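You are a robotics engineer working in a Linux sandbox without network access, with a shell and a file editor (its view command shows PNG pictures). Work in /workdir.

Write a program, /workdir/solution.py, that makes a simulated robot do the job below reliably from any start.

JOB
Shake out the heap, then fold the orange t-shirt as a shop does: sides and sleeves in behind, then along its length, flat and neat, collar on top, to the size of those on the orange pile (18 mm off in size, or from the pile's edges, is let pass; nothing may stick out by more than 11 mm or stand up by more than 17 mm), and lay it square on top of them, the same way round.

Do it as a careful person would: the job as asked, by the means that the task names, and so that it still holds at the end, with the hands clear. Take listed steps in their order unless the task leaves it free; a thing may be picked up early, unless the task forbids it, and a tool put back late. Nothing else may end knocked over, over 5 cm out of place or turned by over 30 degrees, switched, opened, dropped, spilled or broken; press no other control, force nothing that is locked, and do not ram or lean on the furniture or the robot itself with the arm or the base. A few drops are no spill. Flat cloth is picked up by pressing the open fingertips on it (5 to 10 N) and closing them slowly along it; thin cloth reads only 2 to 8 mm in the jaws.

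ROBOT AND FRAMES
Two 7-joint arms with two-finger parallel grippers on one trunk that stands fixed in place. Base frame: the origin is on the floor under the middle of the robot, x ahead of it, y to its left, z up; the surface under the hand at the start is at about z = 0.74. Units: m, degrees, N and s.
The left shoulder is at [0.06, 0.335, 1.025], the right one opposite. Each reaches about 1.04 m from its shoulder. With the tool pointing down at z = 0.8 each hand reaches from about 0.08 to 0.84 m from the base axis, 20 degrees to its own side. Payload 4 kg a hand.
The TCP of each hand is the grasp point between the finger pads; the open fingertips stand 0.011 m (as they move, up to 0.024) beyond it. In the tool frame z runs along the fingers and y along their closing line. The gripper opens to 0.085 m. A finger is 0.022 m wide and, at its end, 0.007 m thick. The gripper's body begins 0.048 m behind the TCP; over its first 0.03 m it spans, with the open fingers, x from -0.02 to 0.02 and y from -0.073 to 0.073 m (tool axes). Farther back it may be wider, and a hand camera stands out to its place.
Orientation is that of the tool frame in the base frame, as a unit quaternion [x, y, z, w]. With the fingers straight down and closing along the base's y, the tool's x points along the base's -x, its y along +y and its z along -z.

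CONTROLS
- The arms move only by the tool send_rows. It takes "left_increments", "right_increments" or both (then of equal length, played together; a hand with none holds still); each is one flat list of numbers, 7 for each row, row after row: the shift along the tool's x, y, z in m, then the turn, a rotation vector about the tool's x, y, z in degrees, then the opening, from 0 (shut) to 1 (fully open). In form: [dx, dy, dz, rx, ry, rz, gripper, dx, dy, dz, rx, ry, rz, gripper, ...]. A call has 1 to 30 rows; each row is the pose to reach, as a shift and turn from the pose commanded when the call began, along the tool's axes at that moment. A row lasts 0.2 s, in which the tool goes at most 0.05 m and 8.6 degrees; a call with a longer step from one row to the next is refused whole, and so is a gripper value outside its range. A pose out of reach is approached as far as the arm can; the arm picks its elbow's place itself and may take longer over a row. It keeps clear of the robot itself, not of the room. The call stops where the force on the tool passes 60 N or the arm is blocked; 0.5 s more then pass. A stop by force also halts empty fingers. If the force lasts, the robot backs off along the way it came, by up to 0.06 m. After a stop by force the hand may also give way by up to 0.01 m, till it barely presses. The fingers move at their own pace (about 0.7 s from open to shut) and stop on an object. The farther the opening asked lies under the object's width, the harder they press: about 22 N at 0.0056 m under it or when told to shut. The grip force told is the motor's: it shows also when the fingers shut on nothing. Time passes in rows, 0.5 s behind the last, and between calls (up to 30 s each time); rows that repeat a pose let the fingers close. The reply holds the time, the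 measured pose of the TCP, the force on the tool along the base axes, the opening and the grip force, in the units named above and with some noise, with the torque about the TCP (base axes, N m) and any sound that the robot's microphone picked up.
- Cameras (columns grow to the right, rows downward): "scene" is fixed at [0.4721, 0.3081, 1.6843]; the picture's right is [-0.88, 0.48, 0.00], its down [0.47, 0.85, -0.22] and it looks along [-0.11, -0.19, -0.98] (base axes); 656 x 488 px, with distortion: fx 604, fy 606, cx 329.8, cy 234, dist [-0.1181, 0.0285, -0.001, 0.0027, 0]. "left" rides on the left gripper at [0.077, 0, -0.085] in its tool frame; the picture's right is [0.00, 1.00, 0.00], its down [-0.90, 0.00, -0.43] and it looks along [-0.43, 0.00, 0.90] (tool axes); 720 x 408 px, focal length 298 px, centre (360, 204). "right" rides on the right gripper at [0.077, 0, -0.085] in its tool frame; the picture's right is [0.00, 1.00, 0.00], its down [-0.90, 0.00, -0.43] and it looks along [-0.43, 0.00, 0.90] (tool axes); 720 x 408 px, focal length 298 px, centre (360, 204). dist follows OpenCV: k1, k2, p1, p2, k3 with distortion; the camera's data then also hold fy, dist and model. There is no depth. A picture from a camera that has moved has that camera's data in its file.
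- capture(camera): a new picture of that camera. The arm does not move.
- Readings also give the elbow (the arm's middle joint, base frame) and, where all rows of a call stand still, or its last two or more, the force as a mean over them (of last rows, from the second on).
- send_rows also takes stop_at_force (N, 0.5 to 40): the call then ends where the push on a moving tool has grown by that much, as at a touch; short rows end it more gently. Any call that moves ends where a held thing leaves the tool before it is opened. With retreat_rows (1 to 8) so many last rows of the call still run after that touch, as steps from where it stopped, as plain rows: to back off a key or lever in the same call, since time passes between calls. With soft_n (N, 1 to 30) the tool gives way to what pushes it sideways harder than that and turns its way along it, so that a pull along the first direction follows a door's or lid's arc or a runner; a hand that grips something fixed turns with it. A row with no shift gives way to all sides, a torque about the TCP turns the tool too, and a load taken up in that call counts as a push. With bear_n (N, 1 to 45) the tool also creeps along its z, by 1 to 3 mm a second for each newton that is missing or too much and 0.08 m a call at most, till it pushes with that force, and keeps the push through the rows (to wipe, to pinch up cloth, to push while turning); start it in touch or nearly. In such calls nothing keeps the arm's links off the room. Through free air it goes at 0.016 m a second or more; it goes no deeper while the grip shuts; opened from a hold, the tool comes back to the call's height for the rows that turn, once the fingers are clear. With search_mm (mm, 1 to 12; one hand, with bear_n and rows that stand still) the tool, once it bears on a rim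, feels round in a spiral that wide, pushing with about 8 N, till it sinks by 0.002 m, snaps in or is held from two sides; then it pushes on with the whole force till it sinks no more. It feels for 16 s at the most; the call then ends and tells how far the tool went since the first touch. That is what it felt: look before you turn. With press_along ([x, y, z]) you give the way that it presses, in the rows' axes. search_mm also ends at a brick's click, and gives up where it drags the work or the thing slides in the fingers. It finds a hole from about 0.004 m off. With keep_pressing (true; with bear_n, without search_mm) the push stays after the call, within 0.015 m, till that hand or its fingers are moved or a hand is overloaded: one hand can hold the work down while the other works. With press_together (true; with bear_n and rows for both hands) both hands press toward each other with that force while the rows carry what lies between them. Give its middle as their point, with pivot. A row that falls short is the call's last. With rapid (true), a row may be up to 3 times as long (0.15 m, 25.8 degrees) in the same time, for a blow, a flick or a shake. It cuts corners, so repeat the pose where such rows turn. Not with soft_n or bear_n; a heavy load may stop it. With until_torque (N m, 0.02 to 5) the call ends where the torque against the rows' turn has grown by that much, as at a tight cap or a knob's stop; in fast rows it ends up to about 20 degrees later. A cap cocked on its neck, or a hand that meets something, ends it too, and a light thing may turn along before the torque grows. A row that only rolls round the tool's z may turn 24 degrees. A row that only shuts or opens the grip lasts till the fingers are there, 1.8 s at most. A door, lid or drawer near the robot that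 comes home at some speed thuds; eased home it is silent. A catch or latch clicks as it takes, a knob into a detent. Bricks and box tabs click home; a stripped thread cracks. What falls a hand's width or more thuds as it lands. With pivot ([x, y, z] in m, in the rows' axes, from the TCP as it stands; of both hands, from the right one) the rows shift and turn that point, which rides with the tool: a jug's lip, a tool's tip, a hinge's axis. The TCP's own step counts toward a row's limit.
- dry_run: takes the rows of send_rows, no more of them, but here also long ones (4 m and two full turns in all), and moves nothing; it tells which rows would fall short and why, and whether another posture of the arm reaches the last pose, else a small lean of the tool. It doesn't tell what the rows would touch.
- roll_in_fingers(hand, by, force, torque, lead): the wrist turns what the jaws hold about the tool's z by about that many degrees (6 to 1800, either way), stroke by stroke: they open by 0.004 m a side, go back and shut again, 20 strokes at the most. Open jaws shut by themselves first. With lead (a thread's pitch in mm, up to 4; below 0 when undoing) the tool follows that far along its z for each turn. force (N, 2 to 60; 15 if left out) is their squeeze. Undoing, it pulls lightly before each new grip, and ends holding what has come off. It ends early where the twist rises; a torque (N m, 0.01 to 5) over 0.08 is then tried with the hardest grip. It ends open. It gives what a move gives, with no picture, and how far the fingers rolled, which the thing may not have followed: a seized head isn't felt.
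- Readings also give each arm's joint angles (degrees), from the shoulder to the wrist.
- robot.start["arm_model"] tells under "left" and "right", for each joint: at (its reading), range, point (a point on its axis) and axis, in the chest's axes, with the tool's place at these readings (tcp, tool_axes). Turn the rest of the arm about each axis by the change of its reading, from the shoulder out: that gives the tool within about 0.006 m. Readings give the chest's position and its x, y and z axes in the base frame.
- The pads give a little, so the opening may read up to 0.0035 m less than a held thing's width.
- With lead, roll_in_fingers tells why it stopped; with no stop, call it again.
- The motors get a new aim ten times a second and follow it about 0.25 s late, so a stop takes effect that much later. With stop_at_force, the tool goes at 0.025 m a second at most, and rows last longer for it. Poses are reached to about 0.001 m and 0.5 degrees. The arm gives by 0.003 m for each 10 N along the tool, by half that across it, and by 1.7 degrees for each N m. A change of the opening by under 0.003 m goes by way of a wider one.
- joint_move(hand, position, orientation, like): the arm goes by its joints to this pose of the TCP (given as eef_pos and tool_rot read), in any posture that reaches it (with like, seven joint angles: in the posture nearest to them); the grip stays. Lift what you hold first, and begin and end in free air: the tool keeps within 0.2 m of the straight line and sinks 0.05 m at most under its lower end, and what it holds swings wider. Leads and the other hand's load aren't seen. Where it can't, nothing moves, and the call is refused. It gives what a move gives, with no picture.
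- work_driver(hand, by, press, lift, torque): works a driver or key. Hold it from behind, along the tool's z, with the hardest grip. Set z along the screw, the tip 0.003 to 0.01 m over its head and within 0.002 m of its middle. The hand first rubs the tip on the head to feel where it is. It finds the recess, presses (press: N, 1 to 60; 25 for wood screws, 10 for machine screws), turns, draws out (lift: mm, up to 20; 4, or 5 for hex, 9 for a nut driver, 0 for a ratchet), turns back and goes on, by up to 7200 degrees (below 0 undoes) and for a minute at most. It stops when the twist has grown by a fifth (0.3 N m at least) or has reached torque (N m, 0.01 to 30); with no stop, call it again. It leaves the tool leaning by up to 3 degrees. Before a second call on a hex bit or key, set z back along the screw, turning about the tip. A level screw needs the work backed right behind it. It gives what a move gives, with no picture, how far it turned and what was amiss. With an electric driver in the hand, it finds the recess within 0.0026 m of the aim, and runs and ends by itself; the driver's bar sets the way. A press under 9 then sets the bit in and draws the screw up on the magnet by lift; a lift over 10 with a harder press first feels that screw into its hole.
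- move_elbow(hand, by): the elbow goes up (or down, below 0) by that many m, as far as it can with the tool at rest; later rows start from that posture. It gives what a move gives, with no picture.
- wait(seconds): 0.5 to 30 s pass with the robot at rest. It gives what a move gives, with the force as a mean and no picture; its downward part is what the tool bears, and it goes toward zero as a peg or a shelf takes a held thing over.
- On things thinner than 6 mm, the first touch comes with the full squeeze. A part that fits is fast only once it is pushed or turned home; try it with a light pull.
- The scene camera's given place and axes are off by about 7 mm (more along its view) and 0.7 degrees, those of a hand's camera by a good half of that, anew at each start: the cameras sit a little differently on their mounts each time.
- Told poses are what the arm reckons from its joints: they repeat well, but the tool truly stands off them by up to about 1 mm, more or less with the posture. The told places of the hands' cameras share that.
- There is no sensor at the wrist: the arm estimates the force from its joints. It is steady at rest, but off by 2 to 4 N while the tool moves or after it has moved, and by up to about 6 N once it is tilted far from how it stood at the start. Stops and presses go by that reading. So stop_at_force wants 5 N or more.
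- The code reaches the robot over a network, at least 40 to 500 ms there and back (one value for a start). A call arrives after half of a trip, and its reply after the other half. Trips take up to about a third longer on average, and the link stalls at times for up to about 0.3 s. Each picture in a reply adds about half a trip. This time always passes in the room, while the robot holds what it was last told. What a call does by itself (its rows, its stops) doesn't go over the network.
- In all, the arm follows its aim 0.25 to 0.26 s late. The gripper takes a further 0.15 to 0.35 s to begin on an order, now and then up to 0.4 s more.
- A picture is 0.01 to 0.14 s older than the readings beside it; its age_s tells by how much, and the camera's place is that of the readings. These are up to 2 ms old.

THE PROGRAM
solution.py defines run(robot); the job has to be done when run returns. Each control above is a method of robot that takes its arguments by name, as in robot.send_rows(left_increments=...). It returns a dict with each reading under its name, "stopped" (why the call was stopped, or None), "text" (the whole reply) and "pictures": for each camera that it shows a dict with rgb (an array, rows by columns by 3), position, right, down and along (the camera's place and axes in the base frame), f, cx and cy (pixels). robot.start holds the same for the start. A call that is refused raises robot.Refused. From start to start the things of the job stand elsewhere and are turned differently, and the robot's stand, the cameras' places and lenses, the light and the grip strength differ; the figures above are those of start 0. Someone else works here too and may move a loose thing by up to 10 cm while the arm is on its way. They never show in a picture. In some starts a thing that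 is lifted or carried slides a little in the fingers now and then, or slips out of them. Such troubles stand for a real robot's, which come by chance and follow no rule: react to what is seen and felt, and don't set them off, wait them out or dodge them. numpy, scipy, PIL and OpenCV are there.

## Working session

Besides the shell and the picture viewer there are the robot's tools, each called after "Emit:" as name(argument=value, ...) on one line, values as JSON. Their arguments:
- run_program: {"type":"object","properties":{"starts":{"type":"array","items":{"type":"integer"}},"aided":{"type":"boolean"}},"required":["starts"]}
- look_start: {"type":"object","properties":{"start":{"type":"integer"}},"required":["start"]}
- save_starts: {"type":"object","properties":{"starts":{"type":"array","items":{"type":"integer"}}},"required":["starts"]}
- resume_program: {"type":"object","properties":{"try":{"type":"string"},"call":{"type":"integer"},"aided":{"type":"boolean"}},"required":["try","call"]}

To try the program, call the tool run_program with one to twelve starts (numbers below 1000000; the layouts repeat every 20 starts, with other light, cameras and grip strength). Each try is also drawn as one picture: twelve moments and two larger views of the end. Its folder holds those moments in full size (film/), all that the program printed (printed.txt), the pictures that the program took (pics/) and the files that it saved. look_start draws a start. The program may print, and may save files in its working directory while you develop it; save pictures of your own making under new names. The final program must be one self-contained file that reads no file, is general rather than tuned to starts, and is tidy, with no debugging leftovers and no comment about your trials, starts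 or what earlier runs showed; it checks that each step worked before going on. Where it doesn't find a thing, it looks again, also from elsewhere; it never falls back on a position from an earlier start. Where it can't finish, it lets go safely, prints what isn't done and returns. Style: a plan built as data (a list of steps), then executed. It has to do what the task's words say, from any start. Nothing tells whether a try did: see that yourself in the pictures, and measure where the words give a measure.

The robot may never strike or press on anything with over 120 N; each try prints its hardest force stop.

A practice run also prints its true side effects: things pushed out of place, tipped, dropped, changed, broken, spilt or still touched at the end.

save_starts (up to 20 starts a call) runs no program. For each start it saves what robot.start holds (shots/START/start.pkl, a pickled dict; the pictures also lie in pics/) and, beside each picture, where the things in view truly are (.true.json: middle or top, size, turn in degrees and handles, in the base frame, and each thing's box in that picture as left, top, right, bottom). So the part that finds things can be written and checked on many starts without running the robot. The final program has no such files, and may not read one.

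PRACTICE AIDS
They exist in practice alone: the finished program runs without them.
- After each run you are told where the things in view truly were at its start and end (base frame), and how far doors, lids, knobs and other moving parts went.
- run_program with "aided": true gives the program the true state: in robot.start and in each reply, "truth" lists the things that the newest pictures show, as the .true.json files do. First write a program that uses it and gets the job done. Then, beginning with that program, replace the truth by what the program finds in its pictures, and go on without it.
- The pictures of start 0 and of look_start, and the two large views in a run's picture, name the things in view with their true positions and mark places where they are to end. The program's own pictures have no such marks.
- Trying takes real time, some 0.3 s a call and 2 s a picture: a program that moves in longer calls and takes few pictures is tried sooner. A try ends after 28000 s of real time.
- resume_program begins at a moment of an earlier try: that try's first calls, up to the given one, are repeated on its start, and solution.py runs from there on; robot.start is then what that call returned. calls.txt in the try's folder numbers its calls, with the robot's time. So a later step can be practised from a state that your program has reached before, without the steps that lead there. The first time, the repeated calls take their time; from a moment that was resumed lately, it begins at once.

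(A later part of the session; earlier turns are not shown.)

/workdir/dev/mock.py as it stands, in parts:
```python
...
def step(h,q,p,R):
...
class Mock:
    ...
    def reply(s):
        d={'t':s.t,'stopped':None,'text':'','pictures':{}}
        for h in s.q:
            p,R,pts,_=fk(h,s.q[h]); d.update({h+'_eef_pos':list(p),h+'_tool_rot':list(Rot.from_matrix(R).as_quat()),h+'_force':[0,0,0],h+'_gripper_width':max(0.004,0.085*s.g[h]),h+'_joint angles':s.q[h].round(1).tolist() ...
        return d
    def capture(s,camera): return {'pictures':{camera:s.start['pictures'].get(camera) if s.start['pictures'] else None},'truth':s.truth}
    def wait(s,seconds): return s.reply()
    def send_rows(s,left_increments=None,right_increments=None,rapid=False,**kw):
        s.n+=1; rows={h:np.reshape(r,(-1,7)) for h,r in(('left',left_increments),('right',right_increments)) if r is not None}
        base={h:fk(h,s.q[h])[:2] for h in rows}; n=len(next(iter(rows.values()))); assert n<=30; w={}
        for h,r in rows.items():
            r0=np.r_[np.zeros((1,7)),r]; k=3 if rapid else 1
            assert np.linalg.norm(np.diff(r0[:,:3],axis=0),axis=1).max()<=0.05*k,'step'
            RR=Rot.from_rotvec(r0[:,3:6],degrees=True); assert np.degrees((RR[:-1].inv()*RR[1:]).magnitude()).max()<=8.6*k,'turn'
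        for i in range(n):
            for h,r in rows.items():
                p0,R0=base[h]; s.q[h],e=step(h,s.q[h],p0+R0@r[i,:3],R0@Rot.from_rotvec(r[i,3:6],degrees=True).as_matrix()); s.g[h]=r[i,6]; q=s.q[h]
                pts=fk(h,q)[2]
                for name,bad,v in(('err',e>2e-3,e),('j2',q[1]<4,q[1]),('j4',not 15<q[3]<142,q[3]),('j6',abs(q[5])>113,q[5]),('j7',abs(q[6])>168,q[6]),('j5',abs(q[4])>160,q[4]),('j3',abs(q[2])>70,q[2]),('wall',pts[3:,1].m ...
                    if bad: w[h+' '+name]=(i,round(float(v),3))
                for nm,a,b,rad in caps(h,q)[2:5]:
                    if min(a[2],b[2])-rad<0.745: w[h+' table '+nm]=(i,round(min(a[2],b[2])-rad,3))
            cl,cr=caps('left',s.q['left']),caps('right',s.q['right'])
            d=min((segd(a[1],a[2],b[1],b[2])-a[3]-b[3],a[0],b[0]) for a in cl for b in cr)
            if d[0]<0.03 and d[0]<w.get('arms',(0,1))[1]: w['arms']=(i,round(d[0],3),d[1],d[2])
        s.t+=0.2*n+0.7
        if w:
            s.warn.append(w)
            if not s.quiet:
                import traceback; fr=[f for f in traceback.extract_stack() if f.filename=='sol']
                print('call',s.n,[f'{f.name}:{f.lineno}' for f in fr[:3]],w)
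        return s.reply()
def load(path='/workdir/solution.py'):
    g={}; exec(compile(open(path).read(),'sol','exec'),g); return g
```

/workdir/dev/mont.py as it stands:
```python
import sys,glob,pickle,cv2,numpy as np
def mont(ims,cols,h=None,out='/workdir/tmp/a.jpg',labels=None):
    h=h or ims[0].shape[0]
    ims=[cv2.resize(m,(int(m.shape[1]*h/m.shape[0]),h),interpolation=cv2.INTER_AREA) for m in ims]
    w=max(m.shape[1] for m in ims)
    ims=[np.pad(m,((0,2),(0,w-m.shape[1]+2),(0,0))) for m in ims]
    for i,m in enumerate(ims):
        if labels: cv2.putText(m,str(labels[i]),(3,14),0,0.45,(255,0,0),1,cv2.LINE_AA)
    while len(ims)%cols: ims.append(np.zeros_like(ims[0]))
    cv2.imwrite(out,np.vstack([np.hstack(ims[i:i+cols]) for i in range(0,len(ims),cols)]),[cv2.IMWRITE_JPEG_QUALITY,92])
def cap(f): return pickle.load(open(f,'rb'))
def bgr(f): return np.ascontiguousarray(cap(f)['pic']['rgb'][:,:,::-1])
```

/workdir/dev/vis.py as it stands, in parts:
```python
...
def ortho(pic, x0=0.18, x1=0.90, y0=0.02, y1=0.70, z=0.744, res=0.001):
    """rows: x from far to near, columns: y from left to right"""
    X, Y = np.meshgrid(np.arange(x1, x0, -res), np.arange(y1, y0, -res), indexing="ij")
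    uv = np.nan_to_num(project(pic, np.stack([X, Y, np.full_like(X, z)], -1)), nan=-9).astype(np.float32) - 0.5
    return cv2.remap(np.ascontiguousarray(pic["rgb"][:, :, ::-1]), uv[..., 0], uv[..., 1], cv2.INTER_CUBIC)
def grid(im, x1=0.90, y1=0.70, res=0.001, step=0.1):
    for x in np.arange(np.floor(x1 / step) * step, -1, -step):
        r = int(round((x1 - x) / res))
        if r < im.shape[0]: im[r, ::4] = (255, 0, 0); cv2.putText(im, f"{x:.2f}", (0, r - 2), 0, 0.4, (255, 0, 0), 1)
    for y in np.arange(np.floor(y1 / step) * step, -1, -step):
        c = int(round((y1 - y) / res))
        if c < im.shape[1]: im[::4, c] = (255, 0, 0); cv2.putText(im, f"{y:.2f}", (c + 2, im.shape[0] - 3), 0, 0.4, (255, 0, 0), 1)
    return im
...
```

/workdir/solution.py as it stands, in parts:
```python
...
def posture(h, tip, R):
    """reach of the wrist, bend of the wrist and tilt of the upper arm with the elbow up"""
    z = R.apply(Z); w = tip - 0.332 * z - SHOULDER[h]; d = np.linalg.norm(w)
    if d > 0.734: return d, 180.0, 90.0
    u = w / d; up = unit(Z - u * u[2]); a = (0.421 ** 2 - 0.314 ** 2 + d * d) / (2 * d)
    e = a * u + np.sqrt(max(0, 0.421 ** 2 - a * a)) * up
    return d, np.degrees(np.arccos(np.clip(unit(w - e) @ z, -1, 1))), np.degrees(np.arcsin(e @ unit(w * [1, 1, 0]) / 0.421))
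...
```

View /workdir/tmp/a.jpg

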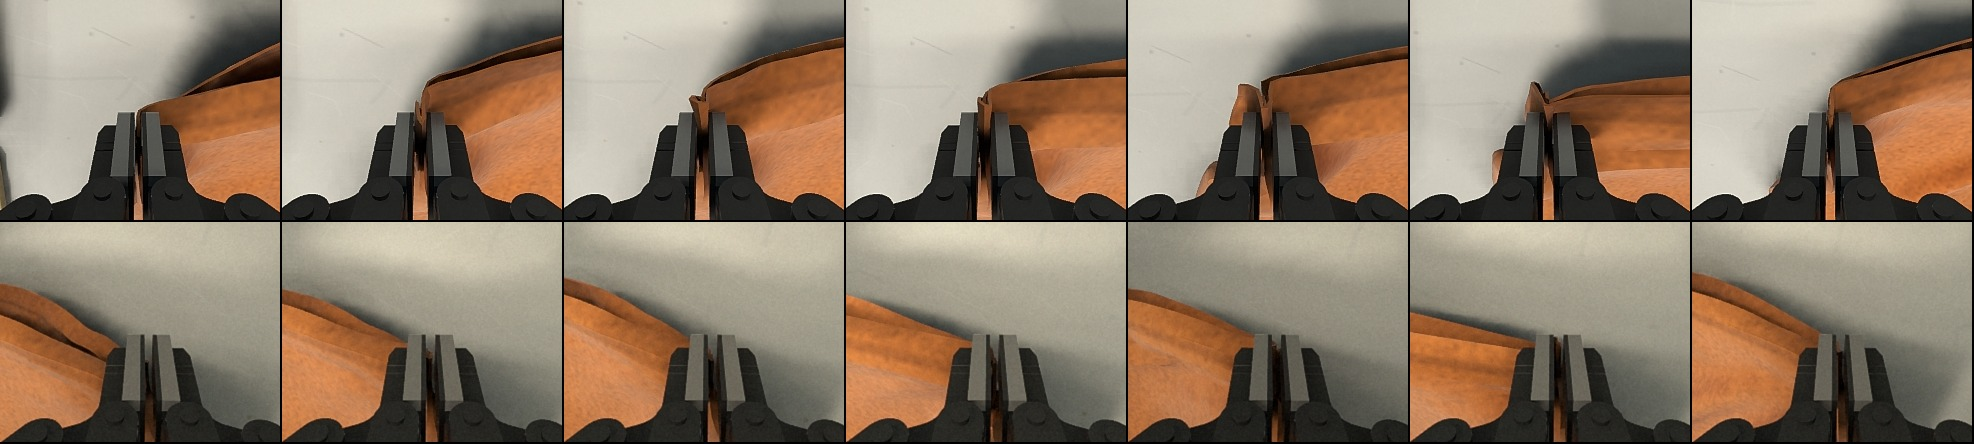

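```bash
cd /workdir
mkdir -p dev/core; cat > dev/core/a_arms.py <<'E'
"""Shake out a heaped t-shirt, fold it as a shop does and lay it square on the pile."""
from dataclasses import dataclass, replace

import cv2
import numpy as np
from scipy import ndimage
from scipy.optimize import least_squares
from scipy.spatial.transform import Rotation

HANDS = ("left", "right")
SHOULDER = {"left": np.array([0.06, 0.335, 1.025]), "right": np.array([0.06, -0.335, 1.025])}
UPPER_ARM, FOREARM, WRIST_TO_TIP = 0.421, 0.314, 0.332
TCP_TO_TIP = 0.022
TIP_TO_CAMERA = np.array([0.077, 0.0, -0.107])
HALF_JAW = 0.0425
TABLE = 0.74
UP = np.array([0.0, 0.0, 1.0])
UPRIGHT = Rotation.identity()


class Trouble(Exception):
    """A step did not work."""


def vec(*values):
    return np.array(values, float)


def unit(v):
    return np.asarray(v, float) / (np.linalg.norm(v) + 1e-12)


def left_of(v):
    return vec(-v[1], v[0])


def heading(degrees):
    return vec(np.cos(np.radians(degrees)), np.sin(np.radians(degrees)))


def bearing(v):
    return np.degrees(np.arctan2(v[1], v[0]))


def above(xy, height):
    return vec(xy[0], xy[1], TABLE + height)


def flat(xy):
    return vec(xy[0], xy[1], 0.0)


def pointing(way, degrees):
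    """The lean that swings the fingertips from straight down toward `way`."""
    return Rotation.from_rotvec(np.radians(degrees) * np.cross(unit(flat(way)), UP))


# ---------------------------------------------------------------- the arms

@dataclass
class Pose:
    """The shut fingertips' place; the tool's turn about the vertical, its lean and its opening."""
    tip: np.ndarray
    yaw: float
    lean: Rotation
    grip: float

    @property
    def rot(self):
        return self.lean * Rotation.from_euler("z", self.yaw, degrees=True) * Rotation.from_quat([0, 1, 0, 0])

    @property
    def tcp(self):
        return self.tip - TCP_TO_TIP * self.rot.apply(UP)

    def toward(self, other, part):
        lean = self.lean * Rotation.from_rotvec(part * (self.lean.inv() * other.lean).as_rotvec())
        return Pose(self.tip + part * (other.tip - self.tip), self.yaw + part * (other.yaw - self.yaw),
                    lean, self.grip + part * (other.grip - self.grip))


def stretch(hand, tip, axis):
    """How far the wrist is from the shoulder, and how far it is bent with the elbow up."""
    wrist = tip - WRIST_TO_TIP * axis - SHOULDER[hand]
    reach = np.linalg.norm(wrist)
    out = wrist / reach
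    along = (UPPER_ARM ** 2 - FOREARM ** 2 + reach ** 2) / (2 * reach)
    elbow = along * out + np.sqrt(max(0.0, UPPER_ARM ** 2 - along ** 2)) * unit(UP - out * out[2])
    return reach, np.degrees(np.arccos(np.clip(unit(wrist - elbow) @ axis, -1, 1)))


def least_lean(hand, tip, start=UPRIGHT, way=None):
    """The least further lean, outward or toward `way`, with which the arm reaches `tip` at ease."""
    out = (tip - SHOULDER[hand])[:2]
    way = out if way is None else way * np.sign(way @ out)
    sense = -1 if stretch(hand, tip, start.apply(-UP))[0] < 0.31 else 1
    for degrees in range(0, 75 * sense, sense):
        lean = pointing(way, degrees) * start
        reach, bend = stretch(hand, tip, lean.apply(-UP))
        if 0.31 <= reach <= 0.695 and bend <= 105:
            return lean
    raise Trouble(f"the {hand} hand cannot reach {np.round(tip, 2)}")


def nearest_yaw(closing, near):
    """The yaw nearest to `near` at which the jaws close along `closing`."""
    return (bearing(closing) - near) % 180 + near - 90


class Arms:
    """Moves the hands through legs. A leg gives, for each hand, the fields of Pose that change."""
    EASY_JOINTS = {"left": [-10, 25, 10, 60, 0, 95, -70], "right": [50, 25, 15, 80, -10, 75, 60]}

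    def __init__(self, robot):
        self.robot = robot
        self.reply = robot.start
        self.pose = {}
        for hand in HANDS:
            width = self.width(hand)
            self.measure(hand, -90.0, min(1.0, width / (2 * HALF_JAW)) if width > 0.015 else 0.0)

    def measure(self, hand, near_yaw, grip):
        rot = Rotation.from_quat(self.reply[hand + "_tool_rot"])
        axis = rot.apply(UP)
        lean = pointing(axis[:2], np.degrees(np.arccos(np.clip(-axis[2], -1, 1))))
        yaw = (bearing((lean.inv() * rot).apply([-1, 0, 0])) - near_yaw + 180) % 360 + near_yaw - 180
        self.pose[hand] = Pose(np.array(self.reply[hand + "_eef_pos"]) + TCP_TO_TIP * axis, yaw, lean, grip)

    def tip(self, hand):
        return self.pose[hand].tip.copy()

    def width(self, hand):
        return self.reply[hand + "_gripper_width"]

    def holds(self, hand):
        return self.pose[hand].grip == 0 and self.width(hand) > 0.001

    def check_hold(self, hands):
        for hand in hands:
            if not self.holds(hand):
                raise Trouble(f"the {hand} hand has no cloth in it")

    def rows(self, legs, step, turn):
        """Cuts the legs into rows, each a Pose for every hand that moves."""
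        now = {hand: self.pose[hand] for hand in HANDS if any(hand in leg for leg in legs)}
        rows = []
        for leg in legs:
            goal, count = {}, leg.get("rows", 1)
            for hand, pose in now.items():
                change = dict(leg.get(hand, {}))
                if "tip" in change and "lean" not in change:
                    change["lean"] = least_lean(hand, change["tip"])
                goal[hand] = replace(pose, **change)
                swing = np.degrees((pose.lean.inv() * goal[hand].lean).magnitude())
                angle = np.hypot(abs(goal[hand].yaw - pose.yaw), swing) + 0.3 * min(swing, abs(goal[hand].yaw - pose.yaw))
                way = np.linalg.norm(goal[hand].tip - pose.tip) + TCP_TO_TIP * np.radians(swing)
                count = max(count, int(np.ceil(way / leg.get("step", step))), int(np.ceil(angle / turn)))
            rows += [{hand: now[hand].toward(goal[hand], k / count) for hand in now} for k in range(1, count + 1)]
            now = goal
        return rows

    def send(self, rows, **options):
        """One call of send_rows. Tells whether the hands came to its last row."""
        increments = {}
        for hand in rows[0]:
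            origin, back = self.pose[hand].tcp, self.pose[hand].rot.inv()
            increments[hand + "_increments"] = [
                float(value) for row in rows for value in
                (*back.apply(row[hand].tcp - origin), *(back * row[hand].rot).as_rotvec(degrees=True), row[hand].grip)]
        self.reply = self.robot.send_rows(**increments, **options)
        arrived = not self.reply["stopped"]
        for hand, goal in rows[-1].items():
            self.measure(hand, (self.pose[hand].yaw + goal.yaw) / 2, goal.grip)
            arrived = arrived and np.linalg.norm(self.tip(hand) - goal.tip) < 0.015
        if arrived and "bear_n" not in options:
            self.pose.update(rows[-1])
        return arrived

    def move(self, *legs, step=0.048, turn=8.2, **options):
        """Plays the legs. After a stop in mid-air with the cloth still in hand it goes on, twice at most."""
        rows, stops = self.rows(legs, step, turn), 0
        while rows:
            part, rows = rows[:30], rows[30:]
            held = [hand for hand in part[0] if self.holds(hand) and all(row[hand].grip == 0 for row in part)]
            arrived = self.send(part, **options)
            self.check_hold(held)
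            if not arrived:
                stops += 1
                if stops > 2 or not held or not self.reply["stopped"]:
                    raise Trouble(f"a move fell short ({self.reply['stopped'] or 'out of reach'})")
                gaps = [sum(np.linalg.norm(row[hand].tip - self.tip(hand)) for hand in row) for row in part]
                rest = part[int(np.argmin(gaps)):] + rows
                rows = self.rows([{hand: vars(pose) for hand, pose in rest[0].items()}], step / 2, turn) + rest[1:]

    def ease(self, hand):
        """Brings an empty arm that has wound itself up back into its usual posture."""
        joints = self.reply[hand + "_joint angles"]
        if abs(joints[0] - self.EASY_JOINTS[hand][0]) < 60 and abs(joints[2]) < 60:
            return
        goal = Pose(above((0.5, 0.45 if hand == "left" else -0.1), 0.35), -90.0, UPRIGHT, self.pose[hand].grip)
        self.reply = self.robot.joint_move(hand=hand, position=goal.tcp.tolist(),
                                           orientation=goal.rot.as_quat().tolist(), like=self.EASY_JOINTS[hand])
        self.measure(hand, goal.yaw, goal.grip)

    def camera_at(self, hand, xy, height, yaw=-90.0):
        """The change that puts the hand's camera over `xy`, with the open fingers out of its way."""
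        lean = pointing(heading(yaw + 180), 14)
        for _ in range(3):
            tip = above(xy, height) - Pose(None, yaw, lean, 1.0).rot.apply(TIP_TO_CAMERA)
            lean = least_lean(hand, tip, pointing(heading(yaw + 180), 14))
        return dict(tip=tip, yaw=yaw, lean=lean, grip=1.0)
E
cat > dev/core/dbg.py <<'E'


# ---------------------------------------------------------------- development hooks
import os, pickle, time, traceback
T0 = time.time()
def say(*a):
    with open("log.txt", "a") as f: print(*a, file=f)
class Spy:
    def __init__(s, robot): s.r = robot; s.start = robot.start; s.Refused = robot.Refused; s.n = 0; s.last = robot.start; s.truth = robot.start.get("truth"); s.calls = 0
    def __getattr__(s, name):
        def call(**kw):
            import sys
            rep = getattr(s.r, name)(**kw); s.calls += 1
            names = [f.name for f in traceback.extract_stack()[:-1] if f.name not in ("call", "send", "move", "<module>", "run", "look", "picture", "<listcomp>", "<lambda>", "_run")]
            if name == "capture":
                s.n += 1; s.truth = rep.get("truth")
                if not hasattr(s.r, "quiet"):
                    pickle.dump({"pic": rep["pictures"][kw["camera"]], "truth": s.truth, "state": {k: v for k, v in s.last.items() if k not in ("pictures", "truth")}}, open(f"cap_{s.n:03d}_{kw['camera']}_{names[-1]}.pkl", "wb"))
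                t = next((t for t in s.truth or [] if t["name"] == "orange t-shirt"), None)
                say(f"#{s.calls} cap {s.n} {kw['camera']} {'/'.join(names[-2:])}", f"open {t['lies_open']} top {t['top_z']}" if t and "lies_open" in t else "")
            else:
                s.last = rep
                say(f"#{s.calls} r{time.time()-T0:.0f} t{rep['t']:.0f} {'/'.join(names[-2:])} " + " ".join(f"{h[0].upper()}{np.round(rep[h+'_eef_pos'],3).tolist()} w{rep[h+'_gripper_width']*1000:.1f} F{np.linalg.norm(rep[h+'_force']):.0f}" for h in HANDS if h + "_increments" in kw or kw.get("hand") == h), ("STOP " + rep["stopped"][:110]) if rep["stopped"] else "", *[l[:200] for l in rep["text"].split("\n") if "out of reach" in l])
            return rep
        return call
def run(robot):
    try: main(Spy(robot))
    except Exception as e:
        say(traceback.format_exc()); print("EXC", repr(e)[:100])
E
cat > dev/x1.py <<'E'
def main(robot):
    a = Arms(robot); a.ease("left")
    a.move({"left": a.camera_at("left", (0.5, 0.47), 0.56), "right": a.camera_at("right", (0.46, -0.06), 0.5)})
    robot.capture(camera="left"); robot.capture(camera="right")
    c = vec(*[t for t in robot.start["truth"] + robot.truth if t["name"].startswith("folded")][0]["centre"][:2])
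    for hand, other, park in (("right", "left", (0.5, 0.55)), ("left", "right", (0.42, -0.42))):
        a.move({other: dict(tip=above(park, 0.3), yaw=-90)})
        for yaw, H, off in ((-90, 0.46, 0), (-180, 0.27, 0.03), (-270, 0.46, 0)):
            a.move({hand: a.camera_at(hand, c + off * heading(yaw + 180), H, yaw)}); robot.capture(camera=hand)
        a.move({hand: dict(yaw=-90)})
E
cat > dev/b.sh <<'E'
#!/bin/bash
# b.sh exp.py : core + dev hooks + experiment -> solution.py
cd /workdir/dev; cat core/[a-c]_*.py core/dbg.py "$@" > /workdir/solution.py; python3 -m py_compile /workdir/solution.py && echo ok; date
E
cat > dev/m1.py <<'E'
import sys,os,pickle,json,glob; sys.path.insert(0,'/workdir/dev'); os.chdir('/workdir/tmp')
from mock import *
for n in map(int,sys.argv[1:]):
    tr=[]
    for f in glob.glob(f'/workdir/shots/{n}/pics/*.true.json'):
        j=json.load(open(f)); tr+= j if isinstance(j,list) else j['things']
    m=Mock(n,tr); g=load(); g['main'](g['Spy'](m)); print(n,'t',round(m.t))
E
python3 - <<'E'
s=open('/workdir/dev/mock.py').read()
s=s.replace("    def wait(s","""    def joint_move(s,hand,position,orientation,like):
        s.q[hand],e=step(hand,like,np.array(position),Rot.from_quat(orientation).as_matrix()); return s.reply()
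    def wait(s""").replace("fr=[f for f in traceback.extract_stack() if f.filename=='sol']","fr=[f for f in traceback.extract_stack() if f.filename=='sol' and f.name not in('call','send','move')][::-1]")
s=s.replace("('wall',pts[3:,1].min()<-0.37,","('wall',pts[3:,1].min()<-0.40,")
open('/workdir/dev/mock.py','w').write(s)
E
sh dev/b.sh x1.py; python3 dev/m1.py 0 5 14 18
```

```text
ok
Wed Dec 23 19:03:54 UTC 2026
call 7 ['main:247'] {'right wall': (8, -0.42)}
0 t 35
call 7 ['main:247'] {'right wall': (8, -0.42)}
5 t 35
call 7 ['main:247'] {'right wall': (8, -0.42)}
14 t 35
call 1 ['main:243'] {'left j2': (3, 3.957)}
call 7 ['main:247'] {'right wall': (8, -0.42)}
call 10 ['main:249'] {'left j3': (11, -84.647)}
call 11 ['main:250'] {'left j3': (6, -70.56)}
18 t 35
```

```bash
cd /workdir; python3 - <<'E'
s=open('/workdir/dev/core/a_arms.py').read()
s=s.replace("if abs(joints[0] - self.EASY_JOINTS[hand][0]) < 60 and abs(joints[2]) < 60:","if joints[1] > 8 and abs(joints[2] - self.EASY_JOINTS[hand][2]) < 40:")
open('/workdir/dev/core/a_arms.py','w').write(s)
E
sed -i 's/(0.42, -0.42)/(0.36, -0.35)/' dev/x1.py; sh dev/b.sh x1.py; python3 dev/m1.py 0 5 14 18 13 19 1 4
```

```text
ok
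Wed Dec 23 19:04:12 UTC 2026
call 7 ['main:247'] {'right j2': (7, -1.978)}
0 t 34
call 7 ['main:247'] {'right j2': (7, -1.795)}
5 t 35
call 7 ['main:247'] {'right j2': (7, -2.651)}
14 t 35
call 7 ['main:247'] {'right j2': (6, -1.475)}
18 t 35
call 7 ['main:247'] {'right j2': (7, -2.011)}
13 t 34
call 7 ['main:247'] {'right j2': (7, -1.613)}
19 t 34
call 7 ['main:247'] {'right j2': (6, -1.594)}
1 t 34
call 7 ['main:247'] {'right j2': (6, -1.461)}
4 t 34
```

```bash
cd /workdir; sed -i 's/(0.36, -0.35)/(0.47, -0.34)/; s/above(park, 0.3)/above(park, 0.25)/' dev/x1.py; sh dev/b.sh x1.py; python3 dev/m1.py 0 5 14 18 13 19 1 4
```

```text
ok
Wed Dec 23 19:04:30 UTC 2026
0 t 34
5 t 35
14 t 35
18 t 35
13 t 35
19 t 34
1 t 35
4 t 35
```

Emit:
run_program(starts=[0,1,13,18,19,14,5], aided=true)

```text
start 0: the program ran to its end; ended at 40 s after 19 calls; force stops 0; side effects: none; picture: runs/016_start0/film.png
truly, at the start (base frame, m): orange t-shirt middle [0.486, 0.308, 0.776], its own corners (two of the hem, then the upper outer ends) [[0.559, 0.304, 0.743], [0.474, 0.287, 0.76], [0.47, 0.409, 0.741], [0.54, 0.231, 0.741]], the middle of its top edge [0.393, 0.356, 0.742], 17% lying open; folded orange t-shirt middle [0.448, -0.059, 0.771], turned -80.0 degrees; folded orange t-shirt middle [0.459, -0.047, 0.75], turned -82.0 degrees
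truly, at the end (base frame, m): orange t-shirt middle [0.486, 0.308, 0.776], its own corners (two of the hem, then the upper outer ends) [[0.559, 0.304, 0.743], [0.474, 0.287, 0.76], [0.47, 0.409, 0.741], [0.54, 0.231, 0.741]], the middle of its top edge [0.393, 0.356, 0.742], 17% lying open; folded orange t-shirt middle [0.448, -0.059, 0.771], turned -80.0 degrees; shirt tub middle [0.689, -0.362, 0.775], turned -1.0 degrees; folded orange t-shirt middle [0.459, -0.047, 0.75], turned -82.0 degrees

start 1: the program ran to its end; ended at 38 s after 19 calls; force stops 0; side effects: none; picture: runs/016_start1/film.png
truly, at the start (base frame, m): orange t-shirt middle [0.444, 0.322, 0.776], its own corners (two of the hem, then the upper outer ends) [[0.371, 0.326, 0.743], [0.456, 0.343, 0.76], [0.46, 0.221, 0.741], [0.39, 0.399, 0.741]], the middle of its top edge [0.537, 0.274, 0.742], 17% lying open; folded orange t-shirt middle [0.396, -0.075, 0.771], turned -79.0 degrees; folded orange t-shirt middle [0.407, -0.063, 0.75], turned -81.0 degrees
truly, at the end (base frame, m): orange t-shirt middle [0.444, 0.322, 0.776], its own corners (two of the hem, then the upper outer ends) [[0.371, 0.326, 0.743], [0.456, 0.343, 0.76], [0.46, 0.221, 0.741], [0.39, 0.399, 0.741]], the middle of its top edge [0.537, 0.274, 0.742], 17% lying open; shirt tub middle [0.619, -0.357, 0.775], turned 1.0 degrees; folded orange t-shirt middle [0.396, -0.075, 0.771], turned -79.0 degrees; folded orange t-shirt middle [0.407, -0.063, 0.75], turned -81.0 degrees

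start 13: the program ran to its end; ended at 45 s after 19 calls; force stops 0; side effects: none; picture: runs/016_start13/film.png
truly, at the start (base frame, m): orange t-shirt middle [0.494, 0.322, 0.776], its own corners (two of the hem, then the upper outer ends) [[0.421, 0.326, 0.743], [0.506, 0.344, 0.76], [0.509, 0.221, 0.741], [0.44, 0.399, 0.741]], the middle of its top edge [0.587, 0.275, 0.742], 17% lying open; folded orange t-shirt middle [0.463, -0.072, 0.771], turned -73.0 degrees; folded orange t-shirt middle [0.473, -0.059, 0.75], turned -76.0 degrees
truly, at the end (base frame, m): orange t-shirt middle [0.494, 0.322, 0.776], its own corners (two of the hem, then the upper outer ends) [[0.421, 0.326, 0.743], [0.506, 0.344, 0.76], [0.509, 0.221, 0.741], [0.44, 0.399, 0.741]], the middle of its top edge [0.587, 0.275, 0.742], 17% lying open; shirt tub middle [0.665, -0.358, 0.775], turned 2.0 degrees; folded orange t-shirt middle [0.463, -0.072, 0.771], turned -73.0 degrees; folded orange t-shirt middle [0.473, -0.059, 0.75], turned -76.0 degrees

start 18: the program ran to its end; ended at 44 s after 20 calls; force stops 0; side effects: none; picture: runs/016_start18/film.png
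truly, at the start (base frame, m): orange t-shirt middle [0.444, 0.322, 0.776], its own corners (two of the hem, then the upper outer ends) [[0.371, 0.326, 0.743], [0.456, 0.344, 0.76], [0.459, 0.221, 0.741], [0.39, 0.399, 0.741]], the middle of its top edge [0.537, 0.274, 0.742], 17% lying open; folded orange t-shirt middle [0.402, -0.089, 0.771], turned -81.0 degrees; folded orange t-shirt middle [0.413, -0.077, 0.75], turned -84.0 degrees
truly, at the end (base frame, m): orange t-shirt middle [0.444, 0.322, 0.776], its own corners (two of the hem, then the upper outer ends) [[0.371, 0.326, 0.743], [0.456, 0.344, 0.76], [0.459, 0.221, 0.741], [0.39, 0.399, 0.741]], the middle of its top edge [0.537, 0.274, 0.742], 17% lying open; shirt tub middle [0.638, -0.357, 0.775], turned -2.0 degrees; folded orange t-shirt middle [0.402, -0.089, 0.771], turned -81.0 degrees; folded orange t-shirt middle [0.413, -0.077, 0.75], turned -84.0 degrees

start 19: the program ran to its end; ended at 45 s after 20 calls; force stops 0; side effects: none; picture: runs/016_start19/film.png
truly, at the start (base frame, m): orange t-shirt middle [0.436, 0.308, 0.776], its own corners (two of the hem, then the upper outer ends) [[0.509, 0.304, 0.743], [0.424, 0.287, 0.76], [0.42, 0.409, 0.741], [0.49, 0.231, 0.741]], the middle of its top edge [0.343, 0.356, 0.742], 17% lying open; folded orange t-shirt middle [0.436, -0.069, 0.771], turned -80.0 degrees; folded orange t-shirt middle [0.447, -0.057, 0.75], turned -83.0 degrees
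truly, at the end (base frame, m): orange t-shirt middle [0.436, 0.308, 0.776], its own corners (two of the hem, then the upper outer ends) [[0.509, 0.304, 0.743], [0.424, 0.287, 0.76], [0.42, 0.409, 0.741], [0.49, 0.231, 0.741]], the middle of its top edge [0.343, 0.356, 0.742], 17% lying open; shirt tub middle [0.606, -0.358, 0.775], turned -2.0 degrees; folded orange t-shirt middle [0.436, -0.069, 0.771], turned -80.0 degrees; folded orange t-shirt middle [0.447, -0.057, 0.75], turned -83.0 degrees

start 14: the program ran to its end; ended at 36 s after 19 calls; force stops 0; side effects: none; picture: runs/016_start14/film.png
truly, at the start (base frame, m): orange t-shirt middle [0.536, 0.258, 0.776], its own corners (two of the hem, then the upper outer ends) [[0.609, 0.254, 0.743], [0.524, 0.237, 0.76], [0.52, 0.359, 0.741], [0.59, 0.181, 0.741]], the middle of its top edge [0.443, 0.306, 0.742], 17% lying open; pink wiping cloth middle [0.676, 0.708, 0.766], its own corners [[0.71, 0.62, 0.754], [0.699, 0.691, 0.745], [0.641, 0.831, 0.786], [0.714, 0.649, 0.777]], 24% lying open; grey school sock middle [0.496, 0.764, 0.748], its own corners (two of the hem, then the upper outer ends) [[0.531, 0.905, 0.749], [0.43, 0.77, 0.749], [0.506, 0.612, 0.75], [0.555, 0.64, 0.751]], the middle of its top edge [0.501, 0.792, 0.745], 100% lying open; sock tray middle [0.45, 0.763, 0.746], turned -90.0 degrees; grey school sock middle [0.412, 0.764, 0.748], its own corners (two of the hem, then the upper outer ends) [[0.447, 0.905, 0.749], [0.346, 0.77, 0.749], [0.422, 0.612, 0.75], [0.471, 0.64, 0.751]], the middle of its top edge [0.417, 0.792, 0.745], 100% lying open; folded orange t-shirt middle [0.543, -0.087, 0.771], turned -84.0 degrees; washing tray middle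 [0.695, 0.763, 0.757], turned -90.0 degrees; folded orange t-shirt middle [0.555, -0.078, 0.75], turned -86.0 degrees; blue wiping cloth middle [0.695, 0.85, 0.762], its own corners [[0.739, 0.833, 0.745], [0.683, 0.759, 0.746], [0.68, 0.888, 0.775], [0.753, 0.936, 0.757]], 24% lying open
truly, at the end (base frame, m): orange t-shirt middle [0.536, 0.258, 0.776], its own corners (two of the hem, then the upper outer ends) [[0.609, 0.254, 0.743], [0.524, 0.237, 0.76], [0.52, 0.359, 0.741], [0.59, 0.181, 0.741]], the middle of its top edge [0.443, 0.306, 0.742], 17% lying open; folded orange t-shirt middle [0.543, -0.087, 0.771], turned -84.0 degrees; folded orange t-shirt middle [0.555, -0.078, 0.75], turned -86.0 degrees; shirt tub middle [0.749, -0.408, 0.775], turned -1.0 degrees

start 5: the program ran to its end; ended at 43 s after 20 calls; force stops 0; side effects: none; picture: runs/016_start5/film.png
truly, at the start (base frame, m): orange t-shirt middle [0.444, 0.322, 0.776], its own corners (two of the hem, then the upper outer ends) [[0.371, 0.326, 0.743], [0.456, 0.344, 0.76], [0.459, 0.221, 0.741], [0.39, 0.399, 0.741]], the middle of its top edge [0.537, 0.274, 0.742], 17% lying open; folded orange t-shirt middle [0.434, -0.054, 0.771], turned -90.0 degrees; folded orange t-shirt middle [0.443, -0.051, 0.75], turned -92.0 degrees
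truly, at the end (base frame, m): orange t-shirt middle [0.444, 0.322, 0.776], its own corners (two of the hem, then the upper outer ends) [[0.371, 0.326, 0.743], [0.456, 0.344, 0.76], [0.459, 0.221, 0.741], [0.39, 0.399, 0.741]], the middle of its top edge [0.537, 0.274, 0.742], 17% lying open; shirt tub middle [0.623, -0.359, 0.775], turned 2.0 degrees; folded orange t-shirt middle [0.434, -0.054, 0.771], turned -90.0 degrees; folded orange t-shirt middle [0.443, -0.051, 0.75], turned -92.0 degrees
```

```bash
cd /workdir; grep -h -E 'STOP|reach|Trace|Error' runs/016_*/log.txt | cut -c1-200; python3 - <<'E'
import sys,glob; sys.path.insert(0,'dev')
from mont import *; from vis import *
ims=[]
for s in (0,1,13,18,19,14,5):
    fs=sorted(glob.glob(f'runs/016_start{s}/cap*')); c=cap(fs[0]); ims.append(grid(ortho(c['pic'],0.1,0.95,0.05,0.8,0.74,0.003),0.95,0.8,0.003))
for s in (0,1,13,18,19,14,5):
    fs=sorted(glob.glob(f'runs/016_start{s}/cap*')); c=cap(fs[2]); T=[t for t in c['truth'] if t['name'].startswith('folded')]; x,y=T[0]['centre'][:2]; r=0.34/284
    im=ortho(c['pic'],x-.17,x+.17,y-.15,y+.15,0.78,r)
    for t,col in zip(T,((0,255,0),(255,0,0))):
        a=np.radians(t['yaw']); e=np.array([[np.cos(a),np.sin(a)],[-np.sin(a),np.cos(a)]]); q=np.array(t['centre'][:2])+np.array([[1,1],[1,-1],[-1,-1],[-1,1]])*[.1075,.122]@e
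        cv2.polylines(im,[np.int32(np.c_[(y+.15-q[:,1])/r,(x+.17-q[:,0])/r])],True,col,1)
    ims.append(im)
mont(ims,7,284)
E
```

```text
Traceback (most recent call last):
  File "<stdin>", line 5, in <module>
IndexError: list index out of range
```

View /workdir/tmp/a.jpg

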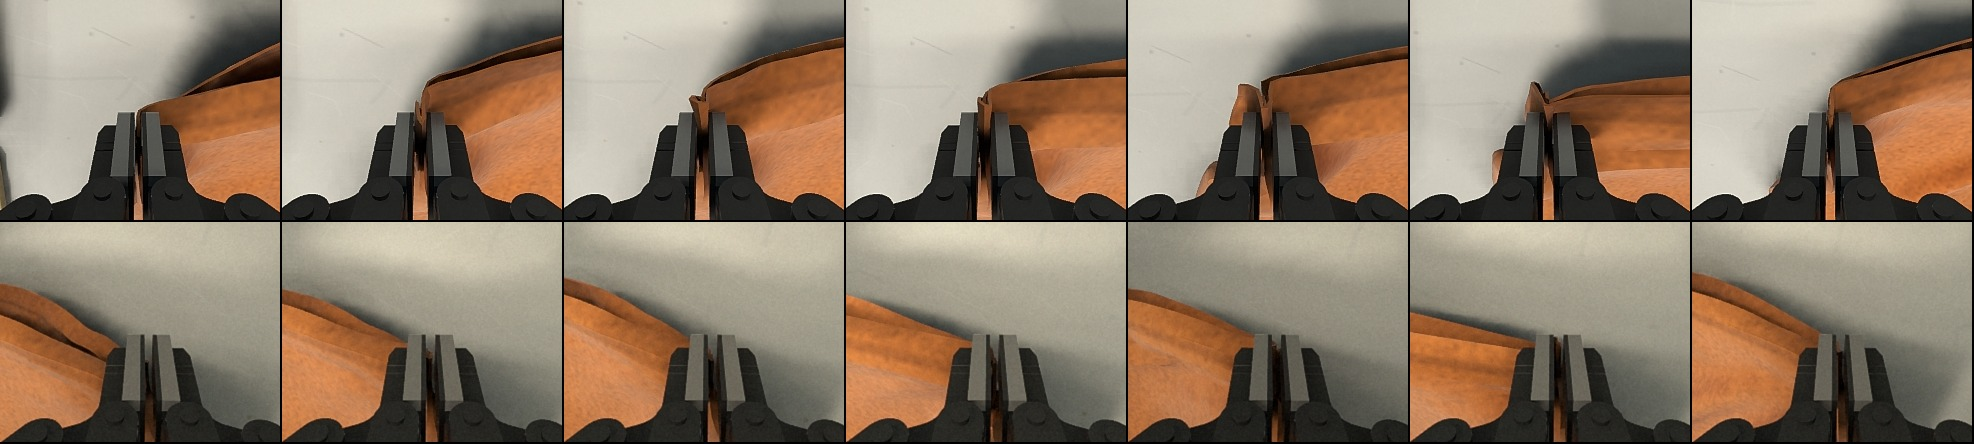

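```bash
cd /workdir; ls; ls dev dev/core; ls runs/016_start0 runs/016_start0/pics
```

```text
__pycache__
dev
pics
runs
shots
solution.py
start0
tmp
dev:
b.sh
core
e1.py
e10.py
e11.py
e12.py
e13.py
e2.py
e3.py
e4.py
e5.py
e6.py
e7.py
e8.py
e9.py
kin.py
lib0.py
lib1.py
lib2.py
m1.py
mix.py
mk.sh
mock.py
mont.py
show.py
t6.py
t7.py
vis.py
x1.py

dev/core:
a_arms.py
dbg.py
runs/016_start0:
calls.txt
film
film.png
log.txt
pics
printed.txt
solution.py

runs/016_start0/pics:
000_left.json
000_left.png
000_right.json
000_right.png
000_scene.json
000_scene.png
002_left.json
002_left.png
003_right.json
003_right.png
007_right.json
007_right.png
009_right.json
009_right.png
012_right.json
012_right.png
018_left.json
018_left.png
020_left.json
020_left.png
023_left.json
023_left.png
```

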